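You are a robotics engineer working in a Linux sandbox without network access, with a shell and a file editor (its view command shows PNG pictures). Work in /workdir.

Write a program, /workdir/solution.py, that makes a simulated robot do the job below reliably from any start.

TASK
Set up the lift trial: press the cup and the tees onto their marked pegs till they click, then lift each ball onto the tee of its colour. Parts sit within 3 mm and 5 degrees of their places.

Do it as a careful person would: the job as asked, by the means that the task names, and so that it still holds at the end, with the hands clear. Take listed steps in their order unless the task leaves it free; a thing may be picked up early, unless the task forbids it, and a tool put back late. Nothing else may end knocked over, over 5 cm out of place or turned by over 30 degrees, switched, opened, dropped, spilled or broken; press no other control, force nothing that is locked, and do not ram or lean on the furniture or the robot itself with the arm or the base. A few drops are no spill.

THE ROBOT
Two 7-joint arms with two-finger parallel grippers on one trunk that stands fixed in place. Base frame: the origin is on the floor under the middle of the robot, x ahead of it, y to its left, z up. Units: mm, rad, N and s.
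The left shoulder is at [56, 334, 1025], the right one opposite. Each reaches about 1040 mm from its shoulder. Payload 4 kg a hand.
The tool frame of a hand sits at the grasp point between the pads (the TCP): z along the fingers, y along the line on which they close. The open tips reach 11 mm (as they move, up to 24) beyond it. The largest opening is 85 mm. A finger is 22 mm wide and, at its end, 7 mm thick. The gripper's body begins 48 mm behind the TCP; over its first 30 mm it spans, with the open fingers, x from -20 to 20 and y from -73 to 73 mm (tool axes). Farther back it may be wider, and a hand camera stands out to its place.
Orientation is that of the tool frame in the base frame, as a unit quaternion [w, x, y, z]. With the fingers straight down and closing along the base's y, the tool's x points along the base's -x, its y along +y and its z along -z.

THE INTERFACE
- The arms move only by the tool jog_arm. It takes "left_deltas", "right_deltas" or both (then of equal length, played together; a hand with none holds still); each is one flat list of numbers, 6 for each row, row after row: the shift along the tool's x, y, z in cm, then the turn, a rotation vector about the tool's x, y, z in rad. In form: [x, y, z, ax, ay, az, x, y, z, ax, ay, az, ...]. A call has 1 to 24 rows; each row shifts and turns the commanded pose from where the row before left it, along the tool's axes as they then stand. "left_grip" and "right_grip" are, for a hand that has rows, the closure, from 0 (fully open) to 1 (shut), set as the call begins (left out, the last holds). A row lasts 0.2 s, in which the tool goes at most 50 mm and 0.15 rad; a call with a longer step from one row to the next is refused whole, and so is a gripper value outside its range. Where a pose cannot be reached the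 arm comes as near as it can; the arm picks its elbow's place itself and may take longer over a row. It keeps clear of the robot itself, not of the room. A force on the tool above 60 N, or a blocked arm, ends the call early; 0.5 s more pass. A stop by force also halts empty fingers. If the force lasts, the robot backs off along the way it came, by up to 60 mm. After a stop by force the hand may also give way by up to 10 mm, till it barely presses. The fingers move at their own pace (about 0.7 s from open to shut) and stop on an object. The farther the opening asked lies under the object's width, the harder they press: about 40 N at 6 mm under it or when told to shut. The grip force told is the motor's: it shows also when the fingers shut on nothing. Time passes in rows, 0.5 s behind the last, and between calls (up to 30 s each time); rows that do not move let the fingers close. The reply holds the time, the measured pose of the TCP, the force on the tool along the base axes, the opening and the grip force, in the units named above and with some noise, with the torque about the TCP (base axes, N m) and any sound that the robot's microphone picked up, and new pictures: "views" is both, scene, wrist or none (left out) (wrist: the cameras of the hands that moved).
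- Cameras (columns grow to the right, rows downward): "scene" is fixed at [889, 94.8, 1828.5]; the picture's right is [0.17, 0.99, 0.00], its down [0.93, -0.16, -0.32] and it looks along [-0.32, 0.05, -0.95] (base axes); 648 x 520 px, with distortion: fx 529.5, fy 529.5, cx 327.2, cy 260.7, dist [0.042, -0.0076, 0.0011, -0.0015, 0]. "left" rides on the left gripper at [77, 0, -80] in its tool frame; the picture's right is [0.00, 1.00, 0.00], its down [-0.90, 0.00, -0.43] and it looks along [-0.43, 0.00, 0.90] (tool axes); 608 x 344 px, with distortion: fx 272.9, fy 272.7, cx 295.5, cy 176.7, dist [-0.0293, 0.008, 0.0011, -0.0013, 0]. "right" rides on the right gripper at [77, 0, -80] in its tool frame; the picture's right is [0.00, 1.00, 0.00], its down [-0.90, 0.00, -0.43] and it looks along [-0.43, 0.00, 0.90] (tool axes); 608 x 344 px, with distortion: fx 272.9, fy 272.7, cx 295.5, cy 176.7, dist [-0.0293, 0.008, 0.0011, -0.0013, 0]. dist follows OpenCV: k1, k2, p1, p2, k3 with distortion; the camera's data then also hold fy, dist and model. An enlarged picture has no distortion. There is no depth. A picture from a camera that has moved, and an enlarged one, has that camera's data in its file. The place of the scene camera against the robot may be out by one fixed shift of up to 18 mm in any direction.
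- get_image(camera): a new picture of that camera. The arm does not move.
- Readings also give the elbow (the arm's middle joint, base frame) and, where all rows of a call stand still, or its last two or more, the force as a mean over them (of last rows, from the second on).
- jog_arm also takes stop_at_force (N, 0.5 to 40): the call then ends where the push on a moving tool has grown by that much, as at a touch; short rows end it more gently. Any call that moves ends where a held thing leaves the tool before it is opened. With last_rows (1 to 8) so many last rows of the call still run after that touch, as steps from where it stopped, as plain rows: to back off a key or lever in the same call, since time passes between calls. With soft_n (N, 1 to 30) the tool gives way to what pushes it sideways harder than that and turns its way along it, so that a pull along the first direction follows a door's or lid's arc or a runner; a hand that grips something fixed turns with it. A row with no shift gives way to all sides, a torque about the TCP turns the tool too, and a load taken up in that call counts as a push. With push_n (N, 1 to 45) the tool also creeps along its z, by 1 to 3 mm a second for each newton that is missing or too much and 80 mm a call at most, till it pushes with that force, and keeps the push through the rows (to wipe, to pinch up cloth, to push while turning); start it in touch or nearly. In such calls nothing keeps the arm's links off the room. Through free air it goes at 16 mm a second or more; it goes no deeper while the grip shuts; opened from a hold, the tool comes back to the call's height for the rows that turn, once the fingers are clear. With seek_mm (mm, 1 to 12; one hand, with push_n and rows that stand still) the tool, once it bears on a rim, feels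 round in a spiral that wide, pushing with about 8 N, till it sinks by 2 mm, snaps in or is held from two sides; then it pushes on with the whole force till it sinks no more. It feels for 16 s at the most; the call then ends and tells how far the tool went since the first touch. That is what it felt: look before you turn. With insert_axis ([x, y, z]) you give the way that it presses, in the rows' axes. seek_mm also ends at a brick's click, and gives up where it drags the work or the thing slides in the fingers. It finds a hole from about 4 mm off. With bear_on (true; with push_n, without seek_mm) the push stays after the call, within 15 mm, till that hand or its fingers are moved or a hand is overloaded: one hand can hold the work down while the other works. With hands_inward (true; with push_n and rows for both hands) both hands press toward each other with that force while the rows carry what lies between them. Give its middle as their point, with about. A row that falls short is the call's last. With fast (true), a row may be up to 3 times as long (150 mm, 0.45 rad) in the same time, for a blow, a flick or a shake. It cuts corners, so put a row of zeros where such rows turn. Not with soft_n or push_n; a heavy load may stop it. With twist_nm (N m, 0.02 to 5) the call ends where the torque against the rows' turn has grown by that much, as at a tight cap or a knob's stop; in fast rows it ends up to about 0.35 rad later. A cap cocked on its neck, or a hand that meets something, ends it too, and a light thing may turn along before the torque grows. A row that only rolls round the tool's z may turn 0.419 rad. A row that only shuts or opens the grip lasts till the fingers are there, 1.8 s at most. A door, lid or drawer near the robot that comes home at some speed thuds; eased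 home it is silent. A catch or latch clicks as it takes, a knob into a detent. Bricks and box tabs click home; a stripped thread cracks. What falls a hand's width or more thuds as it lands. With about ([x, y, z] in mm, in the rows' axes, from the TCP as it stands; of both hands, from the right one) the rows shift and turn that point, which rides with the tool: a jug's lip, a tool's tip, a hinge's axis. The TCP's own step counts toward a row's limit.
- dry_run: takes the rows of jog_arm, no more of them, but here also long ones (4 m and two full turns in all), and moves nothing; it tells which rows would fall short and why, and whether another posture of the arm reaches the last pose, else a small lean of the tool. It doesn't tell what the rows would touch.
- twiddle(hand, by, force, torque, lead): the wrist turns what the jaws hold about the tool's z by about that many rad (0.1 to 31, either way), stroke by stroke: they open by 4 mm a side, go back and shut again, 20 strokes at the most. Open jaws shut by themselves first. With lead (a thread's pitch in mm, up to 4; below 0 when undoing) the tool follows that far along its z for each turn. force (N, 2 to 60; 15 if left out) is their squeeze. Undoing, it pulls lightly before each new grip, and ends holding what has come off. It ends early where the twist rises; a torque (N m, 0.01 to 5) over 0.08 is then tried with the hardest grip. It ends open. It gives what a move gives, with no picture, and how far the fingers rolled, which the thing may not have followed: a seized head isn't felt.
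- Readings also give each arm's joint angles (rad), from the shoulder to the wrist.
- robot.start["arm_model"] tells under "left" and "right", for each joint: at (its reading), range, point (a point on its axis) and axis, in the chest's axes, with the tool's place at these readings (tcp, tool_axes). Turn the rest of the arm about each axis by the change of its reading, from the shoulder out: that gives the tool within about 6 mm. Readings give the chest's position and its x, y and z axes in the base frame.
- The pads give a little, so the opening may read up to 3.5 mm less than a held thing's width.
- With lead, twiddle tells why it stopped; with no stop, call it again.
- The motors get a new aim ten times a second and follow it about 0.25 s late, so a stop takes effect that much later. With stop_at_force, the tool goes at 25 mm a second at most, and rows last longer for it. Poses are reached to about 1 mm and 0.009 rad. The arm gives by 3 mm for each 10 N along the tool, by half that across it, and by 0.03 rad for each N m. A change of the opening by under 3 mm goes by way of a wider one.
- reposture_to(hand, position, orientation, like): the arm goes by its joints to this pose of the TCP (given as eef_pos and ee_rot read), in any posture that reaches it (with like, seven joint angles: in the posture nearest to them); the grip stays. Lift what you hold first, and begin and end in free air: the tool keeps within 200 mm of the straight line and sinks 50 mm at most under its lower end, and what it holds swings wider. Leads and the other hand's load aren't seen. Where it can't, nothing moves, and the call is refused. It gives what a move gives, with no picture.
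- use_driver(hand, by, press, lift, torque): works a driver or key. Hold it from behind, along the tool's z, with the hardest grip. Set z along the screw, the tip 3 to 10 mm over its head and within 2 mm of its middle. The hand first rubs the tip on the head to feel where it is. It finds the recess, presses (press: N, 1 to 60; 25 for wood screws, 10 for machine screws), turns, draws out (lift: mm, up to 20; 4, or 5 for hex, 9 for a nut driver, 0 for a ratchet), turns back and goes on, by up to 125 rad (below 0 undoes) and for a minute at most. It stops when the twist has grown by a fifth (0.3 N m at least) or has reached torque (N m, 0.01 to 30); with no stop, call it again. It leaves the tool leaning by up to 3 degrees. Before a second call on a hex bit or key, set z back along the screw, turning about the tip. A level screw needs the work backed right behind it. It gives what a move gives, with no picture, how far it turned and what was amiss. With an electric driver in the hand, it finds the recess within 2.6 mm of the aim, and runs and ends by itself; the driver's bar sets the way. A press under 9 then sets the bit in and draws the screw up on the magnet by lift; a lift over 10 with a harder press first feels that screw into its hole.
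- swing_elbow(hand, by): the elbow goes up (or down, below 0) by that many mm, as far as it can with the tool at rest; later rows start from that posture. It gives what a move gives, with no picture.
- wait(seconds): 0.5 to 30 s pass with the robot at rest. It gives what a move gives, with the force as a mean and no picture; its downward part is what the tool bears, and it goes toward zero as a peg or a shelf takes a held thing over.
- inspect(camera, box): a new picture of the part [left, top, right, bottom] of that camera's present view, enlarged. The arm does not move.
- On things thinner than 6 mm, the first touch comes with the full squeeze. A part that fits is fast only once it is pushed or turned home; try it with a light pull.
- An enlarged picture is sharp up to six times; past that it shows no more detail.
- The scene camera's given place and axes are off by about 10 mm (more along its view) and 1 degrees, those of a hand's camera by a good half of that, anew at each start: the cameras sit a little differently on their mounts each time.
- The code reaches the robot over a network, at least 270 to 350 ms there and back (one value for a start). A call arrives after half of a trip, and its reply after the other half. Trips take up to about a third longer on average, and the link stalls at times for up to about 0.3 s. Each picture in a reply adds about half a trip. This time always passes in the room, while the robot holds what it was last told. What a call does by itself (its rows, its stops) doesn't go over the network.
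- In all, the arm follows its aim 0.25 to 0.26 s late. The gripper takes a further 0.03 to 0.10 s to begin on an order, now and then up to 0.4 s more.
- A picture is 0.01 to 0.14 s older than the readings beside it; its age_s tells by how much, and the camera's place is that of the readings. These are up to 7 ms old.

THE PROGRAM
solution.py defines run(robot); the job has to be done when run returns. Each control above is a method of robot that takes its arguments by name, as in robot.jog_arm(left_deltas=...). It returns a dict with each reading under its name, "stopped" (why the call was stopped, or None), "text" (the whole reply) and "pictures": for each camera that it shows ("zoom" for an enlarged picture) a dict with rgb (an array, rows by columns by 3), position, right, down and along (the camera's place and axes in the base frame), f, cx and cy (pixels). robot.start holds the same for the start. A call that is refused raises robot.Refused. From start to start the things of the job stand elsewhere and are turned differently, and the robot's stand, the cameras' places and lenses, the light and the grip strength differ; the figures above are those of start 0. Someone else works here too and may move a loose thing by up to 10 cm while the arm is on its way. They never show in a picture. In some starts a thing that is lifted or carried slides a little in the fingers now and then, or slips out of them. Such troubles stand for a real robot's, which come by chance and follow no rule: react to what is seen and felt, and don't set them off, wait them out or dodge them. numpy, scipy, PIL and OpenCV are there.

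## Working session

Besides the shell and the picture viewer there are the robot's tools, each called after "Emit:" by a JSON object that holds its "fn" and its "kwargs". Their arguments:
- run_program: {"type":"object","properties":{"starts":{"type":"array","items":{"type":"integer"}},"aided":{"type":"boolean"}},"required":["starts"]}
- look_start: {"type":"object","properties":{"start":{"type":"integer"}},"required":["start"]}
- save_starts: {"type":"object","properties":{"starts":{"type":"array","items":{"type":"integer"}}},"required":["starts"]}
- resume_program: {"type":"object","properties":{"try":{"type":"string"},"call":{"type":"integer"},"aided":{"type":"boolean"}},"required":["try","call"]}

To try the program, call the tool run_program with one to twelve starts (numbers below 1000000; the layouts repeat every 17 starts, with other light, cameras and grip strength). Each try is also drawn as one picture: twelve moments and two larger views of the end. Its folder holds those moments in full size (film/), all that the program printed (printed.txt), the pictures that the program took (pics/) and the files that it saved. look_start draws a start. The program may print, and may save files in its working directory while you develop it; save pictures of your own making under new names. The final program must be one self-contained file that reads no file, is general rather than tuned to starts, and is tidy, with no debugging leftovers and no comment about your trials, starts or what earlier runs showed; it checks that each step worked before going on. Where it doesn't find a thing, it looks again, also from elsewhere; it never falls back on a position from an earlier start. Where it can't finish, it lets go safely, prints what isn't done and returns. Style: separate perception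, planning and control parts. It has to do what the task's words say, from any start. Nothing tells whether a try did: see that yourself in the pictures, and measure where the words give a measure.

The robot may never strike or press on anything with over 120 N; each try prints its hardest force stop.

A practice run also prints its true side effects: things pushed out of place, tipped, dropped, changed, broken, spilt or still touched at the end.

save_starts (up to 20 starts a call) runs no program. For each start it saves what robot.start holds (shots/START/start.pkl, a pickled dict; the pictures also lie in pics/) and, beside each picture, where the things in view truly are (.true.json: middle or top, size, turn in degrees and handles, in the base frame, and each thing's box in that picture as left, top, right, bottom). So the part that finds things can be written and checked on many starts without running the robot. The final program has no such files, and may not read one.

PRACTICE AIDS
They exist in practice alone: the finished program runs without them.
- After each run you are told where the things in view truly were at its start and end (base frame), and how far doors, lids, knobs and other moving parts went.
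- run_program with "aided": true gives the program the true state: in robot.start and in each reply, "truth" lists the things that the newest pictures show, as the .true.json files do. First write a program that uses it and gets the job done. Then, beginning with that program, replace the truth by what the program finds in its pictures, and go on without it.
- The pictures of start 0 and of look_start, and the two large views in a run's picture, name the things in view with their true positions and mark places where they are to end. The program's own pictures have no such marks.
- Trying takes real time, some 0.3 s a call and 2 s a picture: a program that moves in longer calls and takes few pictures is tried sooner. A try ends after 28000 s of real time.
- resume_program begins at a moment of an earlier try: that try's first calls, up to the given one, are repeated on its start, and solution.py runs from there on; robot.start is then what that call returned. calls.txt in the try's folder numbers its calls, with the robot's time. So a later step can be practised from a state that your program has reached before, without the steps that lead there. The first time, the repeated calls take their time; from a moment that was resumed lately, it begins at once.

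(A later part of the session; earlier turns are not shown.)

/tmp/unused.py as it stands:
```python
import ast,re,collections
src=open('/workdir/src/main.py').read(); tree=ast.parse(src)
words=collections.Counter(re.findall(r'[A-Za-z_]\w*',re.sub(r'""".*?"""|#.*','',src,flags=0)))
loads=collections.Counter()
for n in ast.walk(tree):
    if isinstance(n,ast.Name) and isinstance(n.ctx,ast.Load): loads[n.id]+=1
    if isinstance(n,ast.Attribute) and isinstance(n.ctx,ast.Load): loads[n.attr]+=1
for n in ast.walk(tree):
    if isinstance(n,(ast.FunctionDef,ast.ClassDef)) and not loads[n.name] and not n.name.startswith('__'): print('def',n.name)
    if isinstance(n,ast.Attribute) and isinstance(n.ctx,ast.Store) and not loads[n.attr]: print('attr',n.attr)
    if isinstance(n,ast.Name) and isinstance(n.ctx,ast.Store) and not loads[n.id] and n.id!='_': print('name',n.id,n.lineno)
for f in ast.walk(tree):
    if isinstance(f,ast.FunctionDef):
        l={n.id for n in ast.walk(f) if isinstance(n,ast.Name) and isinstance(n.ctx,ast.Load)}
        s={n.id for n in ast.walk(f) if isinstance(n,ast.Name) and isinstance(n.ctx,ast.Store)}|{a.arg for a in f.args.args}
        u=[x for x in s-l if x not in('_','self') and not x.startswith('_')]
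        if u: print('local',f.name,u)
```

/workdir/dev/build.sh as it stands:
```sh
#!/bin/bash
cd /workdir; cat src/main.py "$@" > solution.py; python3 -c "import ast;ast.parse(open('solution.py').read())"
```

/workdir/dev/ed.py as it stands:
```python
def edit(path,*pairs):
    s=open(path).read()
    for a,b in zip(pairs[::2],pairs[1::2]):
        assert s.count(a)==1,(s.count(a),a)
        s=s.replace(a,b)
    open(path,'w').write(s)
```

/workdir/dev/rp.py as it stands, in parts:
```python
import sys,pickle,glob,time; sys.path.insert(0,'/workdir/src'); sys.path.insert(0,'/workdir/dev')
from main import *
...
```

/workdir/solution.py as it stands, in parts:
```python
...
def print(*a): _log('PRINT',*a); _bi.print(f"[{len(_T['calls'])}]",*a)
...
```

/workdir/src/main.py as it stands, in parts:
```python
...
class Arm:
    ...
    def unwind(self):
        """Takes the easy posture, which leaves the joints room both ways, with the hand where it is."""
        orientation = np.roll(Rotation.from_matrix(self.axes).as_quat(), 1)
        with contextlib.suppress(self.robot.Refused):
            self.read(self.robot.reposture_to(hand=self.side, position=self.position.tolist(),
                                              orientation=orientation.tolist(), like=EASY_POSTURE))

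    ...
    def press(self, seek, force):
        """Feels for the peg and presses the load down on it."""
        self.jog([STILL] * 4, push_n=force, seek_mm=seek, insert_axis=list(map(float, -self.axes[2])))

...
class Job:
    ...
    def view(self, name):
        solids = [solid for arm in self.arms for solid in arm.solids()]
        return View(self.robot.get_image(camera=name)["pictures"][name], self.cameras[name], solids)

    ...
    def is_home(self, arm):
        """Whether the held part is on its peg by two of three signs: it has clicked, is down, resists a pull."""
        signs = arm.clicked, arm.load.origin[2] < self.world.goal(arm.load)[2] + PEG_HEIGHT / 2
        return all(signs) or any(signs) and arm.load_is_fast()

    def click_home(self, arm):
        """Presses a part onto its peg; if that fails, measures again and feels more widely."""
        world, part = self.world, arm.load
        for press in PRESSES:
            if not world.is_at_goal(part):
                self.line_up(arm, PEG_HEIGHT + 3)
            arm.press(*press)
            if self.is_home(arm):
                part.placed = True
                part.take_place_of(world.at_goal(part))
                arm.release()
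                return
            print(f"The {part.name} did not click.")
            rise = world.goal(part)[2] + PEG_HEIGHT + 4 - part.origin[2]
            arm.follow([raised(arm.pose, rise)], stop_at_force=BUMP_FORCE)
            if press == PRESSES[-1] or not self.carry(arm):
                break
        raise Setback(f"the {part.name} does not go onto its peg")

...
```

```bash
cd /workdir; cat > /tmp/e9.py <<'EOF'
import sys; sys.path.insert(0,'/workdir/dev')
from ed import edit
edit('/workdir/src/main.py',
'''            arm.press(*press)
            if self.is_home(arm):
''','''            if not arm.clicked:
                arm.press(*press)
            if self.is_home(arm):
''',
'''            print(f"The {part.name} did not click.")
''','''            print(f"The {part.name} is not home yet.")
            arm.clicked = False
''')
EOF
python3 /tmp/e9.py; dev/build.sh; cmp solution.py src/main.py && echo same; awk 'length>120' src/main.py; python3 /tmp/unused.py; python3 -m py_compile solution.py; cp solution.py /tmp/final_candidate2.py; diff /tmp/final_candidate1.py solution.py
```

```text
same
def run
67a68,70
>     def lowered(self, drop, up=UP):
>         return self.at(self.origin - drop * up, self.axis)
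> 
249a253
> MOST_SAG = 20  # how far a load may slide down in the fingers
256c260
< CLEARLY_BETTER = 0.03  # the least gain in that share for which a part's ends are taken to be swapped
---
> CLEARLY_BETTER = 0.03  # the least gain in that share for which a less likely fit is preferred
845d848
<         twin = copy.copy(thing)
847,848c850,857
<         self.fit([Group([twin], slack, grasp_point, tool_axes)], [view])
<         return self.adopt(thing, twin, view)
---
>         best, best_share = None, -1
>         for sag in np.linspace(0, MOST_SAG, 3):
>             twin = thing.lowered(sag)
>             self.fit([Group([twin], slack, grasp_point, tool_axes)], [view])
>             share = self.match([twin], [view]) or 0
>             if share > best_share + CLEARLY_BETTER:
>                 best, best_share = twin, share
>         return self.adopt(thing, best, view)
1075c1084
<             over = raised(release, max(top[2] - release[2], 28))
---
>             over = raised(release, max(top[2] - release[2], PEG_HEIGHT + MOST_SAG + 2))
1112c1121
< TOUCH_FORCE, PULL_FORCE, BUMP_FORCE = 2.5, 3, 8
---
> TOUCH_FORCE, PULL_FORCE, BEARING_FORCE, BUMP_FORCE = 2.5, 3, 3, 8
1129a1139
>         self.clicked = False  # whether a click has been heard since the load was taken
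1135a1146
>         self.borne = reply[f"{self.side}_wrist_force"][2] > BEARING_FORCE  # whether it rests on something
1174a1186
>             self.clicked |= any(sound in str(reply.get("heard")) for sound in ("snap", "click"))
1216c1228
<             if norm(error) < tolerance:
---
>             if norm(error) < tolerance or self.borne:
1219a1232,1236
>     def descend(self, pose):
>         """Goes down to a pose; tells whether it met something on the way."""
>         reply = self.jog(self.rows(between(self.pose, pose, LOADED_STEP)), stop_at_force=BUMP_FORCE)
>         return bool(reply["stopped"]) or self.borne
> 
1227,1229c1244,1245
<         """Feels for the peg and presses the load down on it; tells whether it clicked."""
<         reply = self.jog([STILL] * 4, push_n=force, seek_mm=seek, insert_axis=list(map(float, -self.axes[2])))
<         return any(sound in str(reply.get("heard")) for sound in ("snap", "click"))
---
>         """Feels for the peg and presses the load down on it."""
>         self.jog([STILL] * 4, push_n=force, seek_mm=seek, insert_axis=list(map(float, -self.axes[2])))
1244c1260
<         self.load, self.held_width = thing, width
---
>         self.load, self.held_width, self.clicked = thing, width, False
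1490a1507,1511
>     def measure_hold(self, arm, view):
>         if not self.world.refine_held(arm.load, view, arm.position, arm.axes):
>             raise Setback(f"the {arm.load.name} does not sit in the fingers as it should")
>         arm.note_hold()
> 
1495,1497c1516
<         if not world.refine_held(thing, views[0], arm.position, arm.axes):
<             raise Setback(f"the {thing.name} does not sit in the fingers as it should")
<         arm.note_hold()
---
>         self.measure_hold(arm, views[0])
1504,1506c1523,1526
<     def line_up(self, arm, place, rise, lean=0):
<         """Brings the foot of the load exactly that far over a place."""
<         pose = raised(release_pose(arm.hold, place, arm.pose[3], lean), rise)
---
>     def line_up(self, arm, rise):
>         """Brings the foot of the load exactly that far over its goal; False if it touches sooner, as it will
>         after sliding in the fingers."""
>         pose = raised(release_pose(arm.hold, self.world.goal(arm.load), arm.pose[3]), rise)
1510c1530,1531
<         arm.follow([pose], stop_at_force=BUMP_FORCE)
---
>         if arm.descend(pose):
>             return False
1511a1533,1538
>         return True
> 
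>     def is_home(self, arm):
>         """Whether the held part is on its peg by two of three signs: it has clicked, is down, resists a pull."""
>         signs = arm.clicked, arm.load.origin[2] < self.world.goal(arm.load)[2] + PEG_HEIGHT / 2
>         return all(signs) or any(signs) and arm.load_is_fast()
1514c1541
<         """Presses a part onto its peg. It is home if it is down on the board and has clicked or resists a pull."""
---
>         """Presses a part onto its peg; if that fails, measures again and feels more widely."""
1518,1521c1545,1548
<                 self.line_up(arm, world.goal(part), PEG_HEIGHT + 3)
<             clicked = arm.press(*press)
<             down = part.origin[2] < world.goal(part)[2] + PEG_HEIGHT / 2
<             if down and (clicked or arm.load_is_fast()):
---
>                 self.line_up(arm, PEG_HEIGHT + 3)
>             if not arm.clicked:
>                 arm.press(*press)
>             if self.is_home(arm):
1526c1553,1554
<             print(f"The {part.name} did not click.")
---
>             print(f"The {part.name} is not home yet.")
>             arm.clicked = False
1536c1564,1567
<         self.line_up(arm, world.goal(ball), 6)
---
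>         if not self.line_up(arm, 6):
>             self.measure_hold(arm, self.view(arm.side))
>             if not world.is_at_goal(ball):
>                 raise Setback(f"the {ball.name} met something on its way down")
1544,1545c1575,1576
<         """Puts the load on bare table, to be taken anew."""
<         planner = self.planner(arm)
---
>         """Puts the load on bare table, to be taken anew. It may hang lower than is known."""
>         planner, sagging = self.planner(arm), arm.hold.lowered(MOST_SAG, arm.axes[2])
1547c1578
<             route = planner.low_route(arm.hold, arm.pose, release, [np.zeros(5)])
---
>             route = planner.low_route(sagging, arm.pose, release, [np.zeros(5)])
```

Emit:
{"fn": "run_program", "kwargs": {"starts": [212,213,214,215,216,217,218,219,220,221,222,223]}}

```text
start 212: the program ran to its end; ended at 482 s after 271 calls; force stops 0; side effects: none; picture: runs/031_start212/film.png
truly, at the start (base frame, mm): trial board middle [735.0, 14.0, 741.0], turned -92.0 degrees; practice ball middle [683.0, 305.0, 764.0], turned 148.0 degrees; practice ball middle [618.0, 310.0, 764.0], turned 148.0 degrees; practice ball middle [715.0, 355.0, 764.0], turned 148.0 degrees; practice ball middle [650.0, 361.0, 764.0], turned 148.0 degrees; practice ball middle [651.0, 254.0, 764.0], turned 148.0 degrees; red tee middle [646.0, 35.0, 748.0], turned -77.0 degrees; yellow tee middle [607.0, 96.0, 760.0], turned -115.0 degrees; green tee middle [640.0, -108.0, 773.0], turned -105.0 degrees; blue tee middle [715.0, -224.0, 785.0], turned -76.0 degrees; purple tee middle [741.0, -319.0, 798.0], turned -117.0 degrees; catch cup middle [613.0, -176.0, 763.0], turned -86.0 degrees; ball rest middle [659.0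, 320.0, 738.0], turned -122.0 degrees
truly, at the end (base frame, mm): trial board middle [735.0, 14.0, 741.0], turned -92.0 degrees; practice ball middle [745.0, 164.0, 793.0], turned 76.0 degrees; practice ball middle [742.0, 106.0, 818.0], turned 2.0 degrees; practice ball middle [740.0, 48.0, 843.0], turned 94.0 degrees; practice ball middle [738.0, -10.0, 868.0], turned 99.0 degrees; practice ball middle [735.0, -68.0, 893.0], turned 115.0 degrees; red tee middle [745.0, 164.0, 759.0], turned -93.0 degrees; yellow tee middle [742.0, 106.0, 771.0], turned -120.0 degrees; green tee middle [740.0, 48.0, 784.0], turned -98.0 degrees; blue tee middle [738.0, -10.0, 796.0], turned -60.0 degrees; purple tee middle [735.0, -68.0, 809.0], turned -97.0 degrees; catch cup middle [733.0, -136.0, 774.0], turned -126.0 degrees; ball rest middle [659.0, 321.0, 738.0], turned -122.0 degrees
truly, parts that move: space bar slides from 0 (shut) to 1 (open) mm: -0 at the start, -0 to -0 on the way, -0 at the end; laptop power button slides from 0 (shut) to 1 (open) mm: -0 at the start, -0 to -0 on the way, -0 at the end
The lift trial is set up.

start 213: the program ran to its end; ended at 517 s after 296 calls; force stops 0; side effects: none; picture: runs/031_start213/film.png
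truly, at the start (base frame, mm): trial board middle [740.0, -6.0, 741.0], turned -90.0 degrees; practice ball middle [712.0, 298.0, 764.0], turned -165.0 degrees; practice ball middle [664.0, 254.0, 764.0], turned -165.0 degrees; practice ball middle [697.0, 356.0, 764.0], turned -165.0 degrees; practice ball middle [649.0, 312.0, 764.0], turned -165.0 degrees; practice ball middle [728.0, 240.0, 764.0], turned -165.0 degrees; red tee middle [646.0, 8.0, 748.0], turned -84.0 degrees; yellow tee middle [649.0, 87.0, 760.0], turned -111.0 degrees; green tee middle [643.0, -90.0, 773.0], turned -84.0 degrees; blue tee middle [750.0, -255.0, 785.0], turned -100.0 degrees; purple tee middle [629.0, -187.0, 798.0], turned -108.0 degrees; catch cup middle [622.0, -262.0, 763.0], turned -67.0 degrees; ball rest middle [684.0, 290.0, 738.0], turned -75.0 degrees
truly, at the end (base frame, mm): trial board middle [740.0, -6.0, 741.0], turned -90.0 degrees; practice ball middle [743.0, 144.0, 793.0], turned -166.0 degrees; practice ball middle [743.0, 86.0, 818.0], turned -157.0 degrees; practice ball middle [744.0, 28.0, 843.0], turned 123.0 degrees; practice ball middle [744.0, -30.0, 868.0], turned 148.0 degrees; practice ball middle [744.0, -88.0, 893.0], turned 159.0 degrees; red tee middle [743.0, 144.0, 759.0], turned -48.0 degrees; yellow tee middle [743.0, 86.0, 771.0], turned -115.0 degrees; green tee middle [744.0, 28.0, 784.0], turned -59.0 degrees; blue tee middle [744.0, -30.0, 796.0], turned -84.0 degrees; purple tee middle [744.0, -88.0, 809.0], turned -104.0 degrees; catch cup middle [745.0, -156.0, 774.0], turned -99.0 degrees; ball rest middle [685.0, 290.0, 738.0], turned -75.0 degrees
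truly, parts that move: space bar slides from 0 (shut) to 1 (open) mm: -0 at the start, -0 to -0 on the way, -0 at the end; laptop power button slides from 0 (shut) to 1 (open) mm: -0 at the start, -0 to -0 on the way, -0 at the end
Setback: the blue tee slipped out of the fingers.
The lift trial is set up.

start 214: the program ran to its end; ended at 508 s after 282 calls; force stops 0; side effects: none; picture: runs/031_start214/film.png
truly, at the start (base frame, mm): trial board middle [731.0, 8.0, 741.0], turned -91.0 degrees; practice ball middle [711.0, 321.0, 764.0], turned 149.0 degrees; practice ball middle [645.0, 326.0, 764.0], turned 149.0 degrees; practice ball middle [742.0, 372.0, 764.0], turned 149.0 degrees; practice ball middle [677.0, 377.0, 764.0], turned 149.0 degrees; practice ball middle [679.0, 270.0, 764.0], turned 149.0 degrees; red tee middle [622.0, 23.0, 748.0], turned -94.0 degrees; yellow tee middle [645.0, 87.0, 760.0], turned -68.0 degrees; green tee middle [590.0, -57.0, 773.0], turned -99.0 degrees; blue tee middle [632.0, -170.0, 785.0], turned -111.0 degrees; purple tee middle [746.0, -305.0, 798.0], turned -76.0 degrees; catch cup middle [632.0, -253.0, 763.0], turned -82.0 degrees; ball rest middle [686.0, 336.0, 738.0], turned -121.0 degrees
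truly, at the end (base frame, mm): trial board middle [731.0, 8.0, 741.0], turned -91.0 degrees; practice ball middle [736.0, 158.0, 793.0], turned 75.0 degrees; practice ball middle [736.0, 100.0, 818.0], turned 1.0 degrees; practice ball middle [735.0, 42.0, 843.0], turned 102.0 degrees; practice ball middle [734.0, -16.0, 868.0], turned 98.0 degrees; practice ball middle [734.0, -74.0, 893.0], turned 114.0 degrees; red tee middle [736.0, 158.0, 759.0], turned -20.0 degrees; yellow tee middle [736.0, 100.0, 771.0], turned -64.0 degrees; green tee middle [735.0, 42.0, 784.0], turned -86.0 degrees; blue tee middle [734.0, -16.0, 796.0], turned -102.0 degrees; purple tee middle [734.0, -74.0, 809.0], turned -57.0 degrees; catch cup middle [733.0, -142.0, 774.0], turned -115.0 degrees; ball rest middle [686.0, 338.0, 738.0], turned -121.0 degrees
truly, parts that move: space bar slides from 0 (shut) to 1 (open) mm: -0 at the start, -0 to -0 on the way, -0 at the end; laptop power button slides from 0 (shut) to 1 (open) mm: -0 at the start, -0 to -0 on the way, -0 at the end
The lift trial is set up.

start 215: the program ran to its end; ended at 488 s after 271 calls; force stops 0; side effects: none; picture: runs/031_start215/film.png
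truly, at the start (base frame, mm): trial board middle [731.0, -1.0, 741.0], turned -91.0 degrees; practice ball middle [697.0, 326.0, 764.0], turned 145.0 degrees; practice ball middle [632.0, 334.0, 764.0], turned 145.0 degrees; practice ball middle [731.0, 375.0, 764.0], turned 145.0 degrees; practice ball middle [666.0, 383.0, 764.0], turned 145.0 degrees; practice ball middle [663.0, 276.0, 764.0], turned 145.0 degrees; red tee middle [628.0, 65.0, 748.0], turned -116.0 degrees; yellow tee middle [643.0, 146.0, 760.0], turned -67.0 degrees; green tee middle [653.0, -87.0, 773.0], turned -96.0 degrees; blue tee middle [753.0, -277.0, 785.0], turned -88.0 degrees; purple tee middle [685.0, -344.0, 798.0], turned -94.0 degrees; catch cup middle [621.0, -234.0, 763.0], turned -89.0 degrees; ball rest middle [673.0, 342.0, 738.0], turned -125.0 degrees
truly, at the end (base frame, mm): trial board middle [731.0, -1.0, 741.0], turned -91.0 degrees; practice ball middle [738.0, 149.0, 793.0], turned 72.0 degrees; practice ball middle [737.0, 91.0, 818.0], turned 4.0 degrees; practice ball middle [736.0, 33.0, 843.0], turned 98.0 degrees; practice ball middle [734.0, -25.0, 868.0], turned 93.0 degrees; practice ball middle [733.0, -83.0, 893.0], turned 104.0 degrees; red tee middle [738.0, 149.0, 759.0], turned -116.0 degrees; yellow tee middle [737.0, 91.0, 771.0], turned -73.0 degrees; green tee middle [736.0, 33.0, 784.0], turned -90.0 degrees; blue tee middle [734.0, -25.0, 796.0], turned -69.0 degrees; purple tee middle [733.0, -83.0, 809.0], turned -72.0 degrees; catch cup middle [731.0, -151.0, 774.0], turned -83.0 degrees; ball rest middle [674.0, 342.0, 738.0], turned -125.0 degrees
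truly, parts that move: space bar slides from 0 (shut) to 1 (open) mm: -0 at the start, -0 to -0 on the way, -0 at the end
The lift trial is set up.

start 216: the program ran to its end; ended at 471 s after 277 calls; force stops 0; side effects: none; picture: runs/031_start216/film.png
truly, at the start (base frame, mm): trial board middle [733.0, 15.0, 741.0], turned -88.0 degrees; practice ball middle [688.0, 307.0, 764.0], turned 172.0 degrees; practice ball middle [627.0, 285.0, 764.0], turned 172.0 degrees; practice ball middle [697.0, 367.0, 764.0], turned 172.0 degrees; practice ball middle [635.0, 345.0, 764.0], turned 172.0 degrees; practice ball middle [680.0, 248.0, 764.0], turned 172.0 degrees; red tee middle [642.0, 41.0, 748.0], turned -89.0 degrees; yellow tee middle [625.0, 123.0, 760.0], turned -101.0 degrees; green tee middle [635.0, -111.0, 773.0], turned -111.0 degrees; blue tee middle [755.0, -258.0, 785.0], turned -102.0 degrees; purple tee middle [660.0, -341.0, 798.0], turned -72.0 degrees; catch cup middle [618.0, -227.0, 763.0], turned -68.0 degrees; ball rest middle [660.0, 311.0, 738.0], turned -98.0 degrees
truly, at the end (base frame, mm): trial board middle [733.0, 15.0, 741.0], turned -88.0 degrees; practice ball middle [731.0, 165.0, 793.0], turned 69.0 degrees; practice ball middle [734.0, 107.0, 818.0], turned -141.0 degrees; practice ball middle [736.0, 49.0, 843.0], turned 126.0 degrees; practice ball middle [738.0, -9.0, 868.0], turned 125.0 degrees; practice ball middle [741.0, -67.0, 893.0], turned 140.0 degrees; red tee middle [731.0, 165.0, 759.0], turned -85.0 degrees; yellow tee middle [734.0, 107.0, 771.0], turned -107.0 degrees; green tee middle [736.0, 49.0, 784.0], turned -102.0 degrees; blue tee middle [738.0, -9.0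, 796.0], turned -83.0 degrees; purple tee middle [741.0, -67.0, 809.0], turned -50.0 degrees; catch cup middle [744.0, -135.0, 774.0], turned -63.0 degrees; ball rest middle [660.0, 312.0, 738.0], turned -98.0 degrees
truly, parts that move: space bar slides from 0 (shut) to 1 (open) mm: -0 at the start, -0 to -0 on the way, -0 at the end
The lift trial is set up.

start 217: the program ran to its end; ended at 481 s after 271 calls; force stops 0; side effects: none; picture: runs/031_start217/film.png
truly, at the start (base frame, mm): trial board middle [741.0, -2.0, 741.0], turned -88.0 degrees; practice ball middle [743.0, 305.0, 764.0], turned 177.0 degrees; practice ball middle [683.0, 278.0, 764.0], turned 177.0 degrees; practice ball middle [746.0, 364.0, 764.0], turned 177.0 degrees; practice ball middle [686.0, 338.0, 764.0], turned 177.0 degrees; practice ball middle [740.0, 245.0, 764.0], turned 177.0 degrees; red tee middle [631.0, -16.0, 748.0], turned -84.0 degrees; yellow tee middle [602.0, 60.0, 760.0], turned -103.0 degrees; green tee middle [637.0, -82.0, 773.0], turned -78.0 degrees; blue tee middle [739.0, -249.0, 785.0], turned -93.0 degrees; purple tee middle [652.0, -275.0, 798.0], turned -91.0 degrees; catch cup middle [630.0, -157.0, 763.0], turned -73.0 degrees; ball rest middle [714.0, 306.0, 738.0], turned -93.0 degrees
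truly, at the end (base frame, mm): trial board middle [741.0, -2.0, 741.0], turned -88.0 degrees; practice ball middle [739.0, 148.0, 793.0], turned -160.0 degrees; practice ball middle [741.0, 90.0, 818.0], turned -147.0 degrees; practice ball middle [744.0, 32.0, 843.0], turned 132.0 degrees; practice ball middle [746.0, -25.0, 868.0], turned 139.0 degrees; practice ball middle [749.0, -83.0, 893.0], turned 143.0 degrees; red tee middle [739.0, 148.0, 759.0], turned -18.0 degrees; yellow tee middle [741.0, 90.0, 771.0], turned -107.0 degrees; green tee middle [744.0, 32.0, 784.0], turned -74.0 degrees; blue tee middle [746.0, -25.0, 796.0], turned -76.0 degrees; purple tee middle [749.0, -83.0, 809.0], turned -77.0 degrees; catch cup middle [752.0, -151.0, 774.0], turned -95.0 degrees; ball rest middle [714.0, 307.0, 738.0], turned -93.0 degrees
truly, parts that move: space bar slides from 0 (shut) to 1 (open) mm: -0 at the start, -0 to -0 on the way, -0 at the end; laptop power button slides from 0 (shut) to 1 (open) mm: -0 at the start, -0 to -0 on the way, -0 at the end
The lift trial is set up.

start 218: the program ran to its end; ended at 515 s after 279 calls; force stops 0; side effects: none; picture: runs/031_start218/film.png
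truly, at the start (base frame, mm): trial board middle [741.0, -1.0, 741.0], turned -92.0 degrees; practice ball middle [734.0, 334.0, 764.0], turned -158.0 degrees; practice ball middle [691.0, 285.0, 764.0], turned -158.0 degrees; practice ball middle [712.0, 390.0, 764.0], turned -158.0 degrees; practice ball middle [669.0, 341.0, 764.0], turned -158.0 degrees; practice ball middle [756.0, 279.0, 764.0], turned -158.0 degrees; red tee middle [650.0, 35.0, 748.0], turned -89.0 degrees; yellow tee middle [581.0, 51.0, 760.0], turned -55.0 degrees; green tee middle [614.0, -56.0, 773.0], turned -124.0 degrees; blue tee middle [619.0, -143.0, 785.0], turned -78.0 degrees; purple tee middle [608.0, -313.0, 798.0], turned -106.0 degrees; catch cup middle [605.0, -233.0, 763.0], turned -91.0 degrees; ball rest middle [707.0, 324.0, 738.0], turned -68.0 degrees
truly, at the end (base frame, mm): trial board middle [741.0, -1.0, 741.0], turned -92.0 degrees; practice ball middle [749.0, 149.0, 793.0], turned -163.0 degrees; practice ball middle [747.0, 91.0, 818.0], turned -150.0 degrees; practice ball middle [746.0, 33.0, 843.0], turned 134.0 degrees; practice ball middle [744.0, -25.0, 868.0], turned 153.0 degrees; practice ball middle [743.0, -83.0, 893.0], turned 171.0 degrees; red tee middle [749.0, 149.0, 759.0], turned -77.0 degrees; yellow tee middle [747.0, 91.0, 771.0], turned -47.0 degrees; green tee middle [746.0, 33.0, 784.0], turned -112.0 degrees; blue tee middle [744.0, -25.0, 796.0], turned -65.0 degrees; purple tee middle [743.0, -83.0, 809.0], turned -89.0 degrees; catch cup middle [741.0, -151.0, 774.0], turned -27.0 degrees; ball rest middle [708.0, 324.0, 738.0], turned -68.0 degrees
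truly, parts that move: space bar slides from 0 (shut) to 1 (open) mm: -0 at the start, -0 to -0 on the way, -0 at the end; laptop power button slides from 0 (shut) to 1 (open) mm: -0 at the start, -0 to -0 on the way, -0 at the end
The lift trial is set up.

start 219: the program ran to its end; ended at 479 s after 265 calls; force stops 0; side effects: none; picture: runs/031_start219/film.png
truly, at the start (base frame, mm): trial board middle [730.0, -17.0, 741.0], turned -89.0 degrees; practice ball middle [768.0, 280.0, 764.0], turned -176.0 degrees; practice ball middle [712.0, 246.0, 764.0], turned -176.0 degrees; practice ball middle [765.0, 340.0, 764.0], turned -176.0 degrees; practice ball middle [709.0, 306.0, 764.0], turned -176.0 degrees; practice ball middle [772.0, 220.0, 764.0], turned -176.0 degrees; red tee middle [625.0, -53.0, 748.0], turned -70.0 degrees; yellow tee middle [616.0, 107.0, 760.0], turned -71.0 degrees; green tee middle [581.0, 19.0, 773.0], turned -88.0 degrees; blue tee middle [708.0, -245.0, 785.0], turned -65.0 degrees; purple tee middle [764.0, -320.0, 798.0], turned -95.0 degrees; catch cup middle [631.0, -268.0, 763.0], turned -115.0 degrees
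truly, at the end (base frame, mm): trial board middle [730.0, -17.0, 741.0], turned -89.0 degrees; practice ball middle [732.0, 133.0, 793.0], turned -169.0 degrees; practice ball middle [732.0, 75.0, 818.0], turned -151.0 degrees; practice ball middle [733.0, 17.0, 843.0], turned 127.0 degrees; practice ball middle [734.0, -41.0, 868.0], turned 147.0 degrees; practice ball middle [735.0, -99.0, 893.0], turned 170.0 degrees; red tee middle [732.0, 133.0, 759.0], turned -81.0 degrees; yellow tee middle [732.0, 75.0, 771.0], turned -78.0 degrees; green tee middle [733.0, 17.0, 784.0], turned -94.0 degrees; blue tee middle [734.0, -41.0, 796.0], turned -50.0 degrees; purple tee middle [735.0, -99.0, 809.0], turned -77.0 degrees; catch cup middle [736.0, -167.0, 774.0], turned -158.0 degrees; ball rest middle [740.0, 279.0, 738.0], turned -86.0 degrees
truly, parts that move: space bar slides from 0 (shut) to 1 (open) mm: -0 at the start, -0 to -0 on the way, -0 at the end
The lift trial is set up.

start 220: the program ran to its end; ended at 646 s after 363 calls; force stops 0; side effects: none; picture: runs/031_start220/film.png
truly, at the start (base frame, mm): trial board middle [745.0, 0.0, 741.0], turned -90.0 degrees; practice ball middle [682.0, 328.0, 764.0], turned 149.0 degrees; practice ball middle [617.0, 332.0, 764.0], turned 149.0 degrees; practice ball middle [712.0, 379.0, 764.0], turned 149.0 degrees; practice ball middle [647.0, 383.0, 764.0], turned 149.0 degrees; practice ball middle [651.0, 276.0, 764.0], turned 149.0 degrees; red tee middle [656.0, 35.0, 748.0], turned -92.0 degrees; yellow tee middle [588.0, 65.0, 760.0], turned -100.0 degrees; green tee middle [571.0, 4.0, 773.0], turned -80.0 degrees; blue tee middle [708.0, -256.0, 785.0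], turned -70.0 degrees; purple tee middle [666.0, -329.0, 798.0], turned -58.0 degrees; catch cup middle [596.0, -196.0, 763.0], turned -68.0 degrees; ball rest middle [657.0, 343.0, 738.0], turned -121.0 degrees
truly, at the end (base frame, mm): trial board middle [745.0, 0.0, 741.0], turned -90.0 degrees; practice ball middle [749.0, 150.0, 793.0], turned 77.0 degrees; practice ball middle [749.0, 92.0, 818.0], turned -160.0 degrees; practice ball middle [749.0, 34.0, 843.0], turned 105.0 degrees; practice ball middle [749.0, -24.0, 868.0], turned 98.0 degrees; practice ball middle [749.0, -82.0, 893.0], turned 117.0 degrees; red tee middle [749.0, 150.0, 759.0], turned -169.0 degrees; yellow tee middle [749.0, 92.0, 771.0], turned -26.0 degrees; green tee middle [749.0, 34.0, 784.0], turned -85.0 degrees; blue tee middle [749.0, -24.0, 796.0], turned 129.0 degrees; purple tee middle [749.0, -82.0, 809.0], turned -38.0 degrees; catch cup middle [749.0, -150.0, 774.0], turned -68.0 degrees; ball rest middle [657.0, 344.0, 738.0], turned -121.0 degrees
truly, parts that move: space bar slides from 0 (shut) to 1 (open) mm: -0 at the start, -0 to -0 on the way, -0 at the end; laptop power button slides from 0 (shut) to 1 (open) mm: -0 at the start, -0 to -0 on the way, -0 at the end
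Setback: the blue tee slipped out of the fingers.
Setback: there is no free place for the blue tee.
Setback: there is no free place for the blue tee.
The lift trial is set up.

start 221: the program ran to its end; ended at 480 s after 261 calls; force stops 0; side effects: none; picture: runs/031_start221/film.png
truly, at the start (base frame, mm): trial board middle [743.0, 6.0, 741.0], turned -90.0 degrees; practice ball middle [766.0, 347.0, 764.0], turned -177.0 degrees; practice ball middle [709.0, 313.0, 764.0], turned -177.0 degrees; practice ball middle [762.0, 407.0, 764.0], turned -177.0 degrees; practice ball middle [706.0, 373.0, 764.0], turned -177.0 degrees; practice ball middle [769.0, 287.0, 764.0], turned -177.0 degrees; red tee middle [655.0, 5.0, 748.0], turned -80.0 degrees; yellow tee middle [646.0, 111.0, 760.0], turned -110.0 degrees; green tee middle [591.0, 6.0, 773.0], turned -73.0 degrees; blue tee middle [764.0, -241.0, 785.0], turned -106.0 degrees; purple tee middle [696.0, -318.0, 798.0], turned -60.0 degrees; catch cup middle [602.0, -186.0, 763.0], turned -98.0 degrees; ball rest middle [737.0, 345.0, 738.0], turned -87.0 degrees
truly, at the end (base frame, mm): trial board middle [743.0, 6.0, 741.0], turned -90.0 degrees; practice ball middle [747.0, 156.0, 793.0], turned -162.0 degrees; practice ball middle [747.0, 98.0, 818.0], turned -153.0 degrees; practice ball middle [747.0, 40.0, 843.0], turned 134.0 degrees; practice ball middle [746.0, -18.0, 868.0], turned 131.0 degrees; practice ball middle [746.0, -76.0, 893.0], turned 145.0 degrees; red tee middle [747.0, 156.0, 759.0], turned -156.0 degrees; yellow tee middle [747.0, 98.0, 771.0], turned -115.0 degrees; green tee middle [747.0, 40.0, 784.0], turned -77.0 degrees; blue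 tee middle [746.0, -18.0, 796.0], turned -88.0 degrees; purple tee middle [746.0, -76.0, 809.0], turned -40.0 degrees; catch cup middle [746.0, -144.0, 774.0], turned -97.0 degrees; ball rest middle [736.0, 344.0, 738.0], turned -87.0 degrees
truly, parts that move: space bar slides from 0 (shut) to 1 (open) mm: -0 at the start, -0 to -0 on the way, -0 at the end
The lift trial is set up.

start 222: the program ran to its end; ended at 551 s after 300 calls; force stops 0; side effects: none; picture: runs/031_start222/film.png
truly, at the start (base frame, mm): trial board middle [737.0, -14.0, 741.0], turned -92.0 degrees; practice ball middle [682.0, 303.0, 764.0], turned -168.0 degrees; practice ball middle [632.0, 261.0, 764.0], turned -168.0 degrees; practice ball middle [670.0, 362.0, 764.0], turned -168.0 degrees; practice ball middle [619.0, 320.0, 764.0], turned -168.0 degrees; practice ball middle [695.0, 244.0, 764.0], turned -168.0 degrees; red tee middle [652.0, -38.0, 748.0], turned -96.0 degrees; yellow tee middle [641.0, 99.0, 760.0], turned -77.0 degrees; green tee middle [645.0, -141.0, 773.0], turned -88.0 degrees; blue tee middle [757.0, -262.0, 785.0], turned -87.0 degrees; purple tee middle [695.0, -254.0, 798.0], turned -93.0 degrees; catch cup middle [598.0, -216.0, 763.0], turned -100.0 degrees; ball rest middle [654.0, 297.0, 738.0], turned -78.0 degrees
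truly, at the end (base frame, mm): trial board middle [737.0, -14.0, 741.0], turned -92.0 degrees; practice ball middle [745.0, 136.0, 793.0], turned -162.0 degrees; practice ball middle [743.0, 78.0, 818.0], turned -140.0 degrees; practice ball middle [742.0, 20.0, 843.0], turned 124.0 degrees; practice ball middle [740.0, -38.0, 868.0], turned 143.0 degrees; practice ball middle [738.0, -96.0, 893.0], turned 157.0 degrees; red tee middle [745.0, 136.0, 759.0], turned -78.0 degrees; yellow tee middle [743.0, 78.0, 771.0], turned 66.0 degrees; green tee middle [742.0, 20.0, 784.0], turned -73.0 degrees; blue tee middle [740.0, -38.0, 796.0], turned -59.0 degrees; purple tee middle [738.0, -96.0, 809.0], turned -80.0 degrees; catch cup middle [736.0, -164.0, 774.0], turned -124.0 degrees; ball rest middle [653.0, 295.0, 738.0], turned -78.0 degrees
truly, parts that move: space bar slides from 0 (shut) to 1 (open) mm: -0 at the start, -0 to -0 on the way, -0 at the end; laptop power button slides from 0 (shut) to 1 (open) mm: -0 at the start, -0 to -0 on the way, -0 at the end
Setback: the yellow tee has moved.
Setback: the yellow tee slipped out of the fingers.
The lift trial is set up.

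start 223: the program ran to its end; ended at 602 s after 320 calls; force stops 0; side effects: none; picture: runs/031_start223/film.png
truly, at the start (base frame, mm): trial board middle [733.0, 8.0, 741.0], turned -91.0 degrees; practice ball middle [652.0, 317.0, 764.0], turned 179.0 degrees; practice ball middle [594.0, 289.0, 764.0], turned 179.0 degrees; practice ball middle [654.0, 377.0, 764.0], turned 179.0 degrees; practice ball middle [595.0, 349.0, 764.0], turned 179.0 degrees; practice ball middle [651.0, 257.0, 764.0], turned 179.0 degrees; red tee middle [637.0, -55.0, 748.0], turned -108.0 degrees; yellow tee middle [578.0, 65.0, 760.0], turned -73.0 degrees; green tee middle [570.0, -17.0, 773.0], turned -76.0 degrees; blue tee middle [758.0, -248.0, 785.0], turned -122.0 degrees; purple tee middle [739.0, -355.0, 798.0], turned -106.0 degrees; catch cup middle [590.0, -206.0, 763.0], turned -72.0 degrees; ball rest middle [623.0, 318.0, 738.0], turned -91.0 degrees; usb stick middle [886.0, 275.0, 734.0], turned -110.0 degrees
truly, at the end (base frame, mm): trial board middle [733.0, 8.0, 741.0], turned -91.0 degrees; practice ball middle [740.0, 158.0, 793.0], turned 78.0 degrees; practice ball middle [739.0, 100.0, 818.0], turned -155.0 degrees; practice ball middle [738.0, 42.0, 843.0], turned 127.0 degrees; practice ball middle [737.0, -16.0, 868.0], turned 129.0 degrees; practice ball middle [736.0, -74.0, 893.0], turned 143.0 degrees; red tee middle [740.0, 158.0, 759.0], turned 68.0 degrees; yellow tee middle [739.0, 100.0, 771.0], turned -65.0 degrees; green tee middle [738.0, 42.0, 784.0], turned -66.0 degrees; blue tee middle [737.0, -16.0, 796.0], turned -104.0 degrees; purple tee middle [736.0, -74.0, 809.0], turned -83.0 degrees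; catch cup middle [735.0, -142.0, 774.0], turned -69.0 degrees; ball rest middle [624.0, 317.0, 738.0], turned -91.0 degrees
truly, parts that move: space bar slides from 0 (shut) to 1 (open) mm: -0 at the start, -0 to -0 on the way, -0 at the end
Setback: the red tee slipped out of the fingers.
The lift trial is set up.
```

View /workdir/runs/031_start220/film.png

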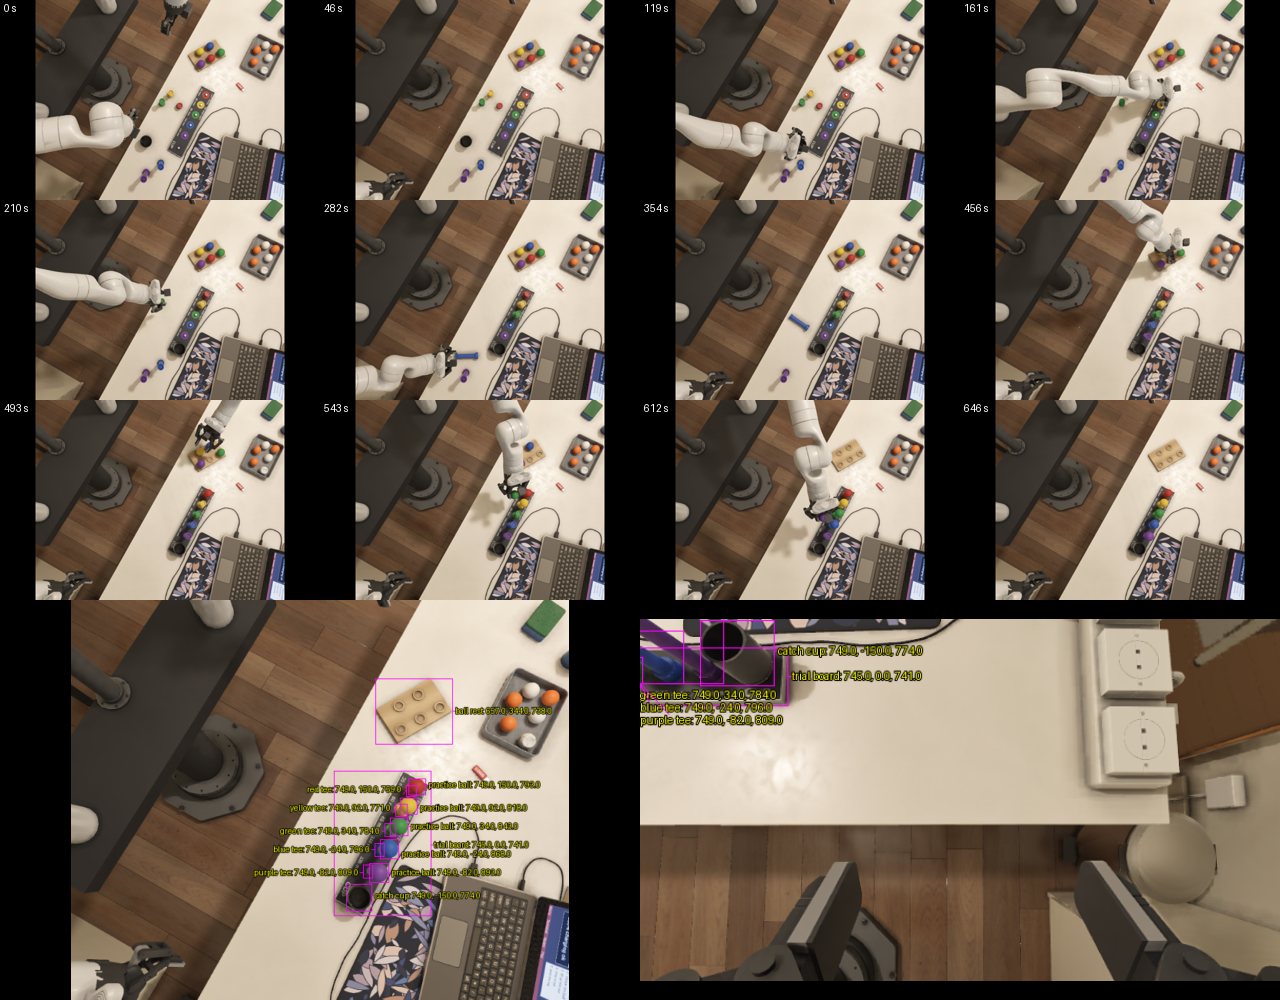

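```bash
cd /workdir; sed -n 112,235p runs/031_start220/calls.txt | sed 's/ s / /; s/jog_arm/J/; s/get_image/img/; s/dry_run/dry/; s/reposture_to/repo/' | tr '\n' ';'; echo; ls runs/031_start220/pics | grep png | tr '\n' ' ' | cut -c600-1900; ls runs/031_start220/film
```

```text
112 228.3 J;113 229.7 J;114 232.9 J;115 234.2 J;116 235.4 J;117 237.9 dry;118 239.1 J;119 242.0 J;120 242.3 img;121 242.8 img;122 244.7 J;123 246.1 J;124 248.9 J;125 249.3 img;126 251.0 J;127 251.5 dry;128 254.2 J;129 255.7 J;130 256.9 J;131 259.2 wait;132 260.3 J;133 263.0 J;134 264.6 repo;135 265.0 img;136 266.2 dry;137 269.0 J;138 269.3 img;139 269.8 dry;140 272.5 J;141 272.9 img;142 273.4 img;143 278.3 dry;144 280.8 J;145 281.1 img;146 281.6 img;147 283.4 J;148 286.3 J;149 287.5 J;150 287.9 img;151 289.7 J;152 291.5 J;153 292.8 J;154 294.1 J;155 295.3 J;156 297.7 wait;157 299.2 J;158 301.2 J;159 303.9 repo;160 304.5 img;161 306.0 dry;162 308.6 J;163 308.9 img;164 309.6 dry;165 312.3 J;166 312.6 img;167 313.2 img;168 317.5 dry;169 319.9 J;170 320.2 img;171 320.8 img;172 322.7 J;173 324.1 J;174 326.9 J;175 328.2 J;176 329.4 J;177 329.8 img;178 331.5 J;179 332.4 dry;180 336.9 J;181 341.8 J;182 343.1 J;183 344.5 J;184 346.2 J;185 349.1 J;186 353.2 repo;187 353.5 img;188 354.9 dry;189 357.8 J;190 358.2 img;191 358.8 dry;192 361.5 J;193 361.9 img;194 362.4 img;195 367.5 dry;196 373.3 J;197 373.6 img;198 374.2 img;199 376.1 J;200 377.4 J;201 380.2 J;202 381.4 J;203 381.8 img;204 383.4 J;205 384.8 J;206 387.1 dry;207 392.8 J;208 394.6 J;209 395.0 img;210 395.5 img;211 398.1 J;212 399.8 J;213 401.1 J;214 402.4 J;215 403.8 J;216 405.0 J;217 408.3 J;218 409.5 J;219 410.7 J;220 412.4 dry;221 413.6 J;222 416.5 J;223 416.8 img;224 417.4 img;225 419.3 J;226 422.1 J;227 423.4 J;228 423.7 img;229 425.6 J;230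 426.1 dry;231 430.0 J;232 430.4 img;233 430.9 img;234 433.6 J;235 435.1 J;
1_scene.png 184_right.png 187_right.png 188_scene.png 191_right.png 192_scene.png 198_right.png 209_scene.png 212_right.png 215_right.png 216_scene.png 219_right.png 220_scene.png 225_right.png 232_right.png 233_scene.png 247_right.png 248_scene.png 252_right.png 256_right.png 257_scene.png 272_left.png 273_scene.png 280_left.png 284_left.png 285_scene.png 292_left.png 296_left.png 297_scene.png 301_left.png 305_left.png 306_scene.png 314_left.png 318_left.png 319_scene.png 323_left.png 327_left.png 328_scene.png 336_left.png 340_left.png 341_scene.png 345_left.png 349_left.png 350_scene.png 356_left.png 360_left.png 361_scene.png 365_left.png 370_left.png 371_scene.png 379_left.png 382_left.png 385_left.png 389_scene.png 
00_0s.png
01_46s.png
02_119s.png
03_161s.png
04_210s.png
05_282s.png
06_354s.png
07_456s.png
08_493s.png
09_543s.png
10_612s.png
11_646s.png
```

```bash
cd /workdir; ls runs/031_start220/pics | grep png | tr '\n' ' ' | cut -c430-620; cat > /tmp/t.py <<'EOF'
import json,glob,sys,numpy as np,math
sys.path.insert(0,'/workdir/src')
for f in sorted(glob.glob('/workdir/runs/031_start220/pics/1[5-9]*_right.json')):
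    j=json.load(open(f)); r,d,a=(np.array(j[k]) for k in('right','down','along'))
    x=-0.90*d-0.43*a; z=-0.43*d+0.90*a; p=np.array(j['position'])-77*x+80*z
    print(f[-14:],np.round(p),'heading',round(math.degrees(math.atan2(r[1],r[0]))+90),'tilt',round(math.degrees(math.atan2(x[2],-z[2])),1))
EOF
python3 /tmp/t.py; python3 - <<'EOF'
from PIL import Image
import glob
fs=[f for f in sorted(glob.glob('/workdir/runs/031_start220/pics/1[6-9]*_right.png'))]
print([f[-13:] for f in fs])
ims=[Image.open(f) for f in fs[:9]]
im=Image.new('RGB',(1368,774))
for i,x in enumerate(ims): im.paste(x.resize((456,258)),(456*(i%3),258*(i//3)))
im.save('/workdir/v/b2.png')
EOF
```

```text
127_right.png 128_scene.png 139_right.png 140_scene.png 144_right.png 155_scene.png 158_right.png 161_right.png 162_scene.png 165_right.png 166_scene.png 170_right.png 181_scene.png 184_right
158_right.json [ 603. -249.  958.] heading -18 tilt 25.1
161_right.json [ 554. -306.  961.] heading 32 tilt 40.2
165_right.json [ 582. -289.  806.] heading 30 tilt 30.0
170_right.json [ 584. -288.  760.] heading 31 tilt 30.0
184_right.json [ 608. -256.  961.] heading -19 tilt 25.2
187_right.json [ 561. -313.  958.] heading 31 tilt 40.3
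191_right.json [ 586. -292.  806.] heading 28 tilt 30.0
198_right.json [ 588. -296.  760.] heading 28 tilt 30.0
['161_right.png', '165_right.png', '170_right.png', '184_right.png', '187_right.png', '191_right.png', '198_right.png']
```

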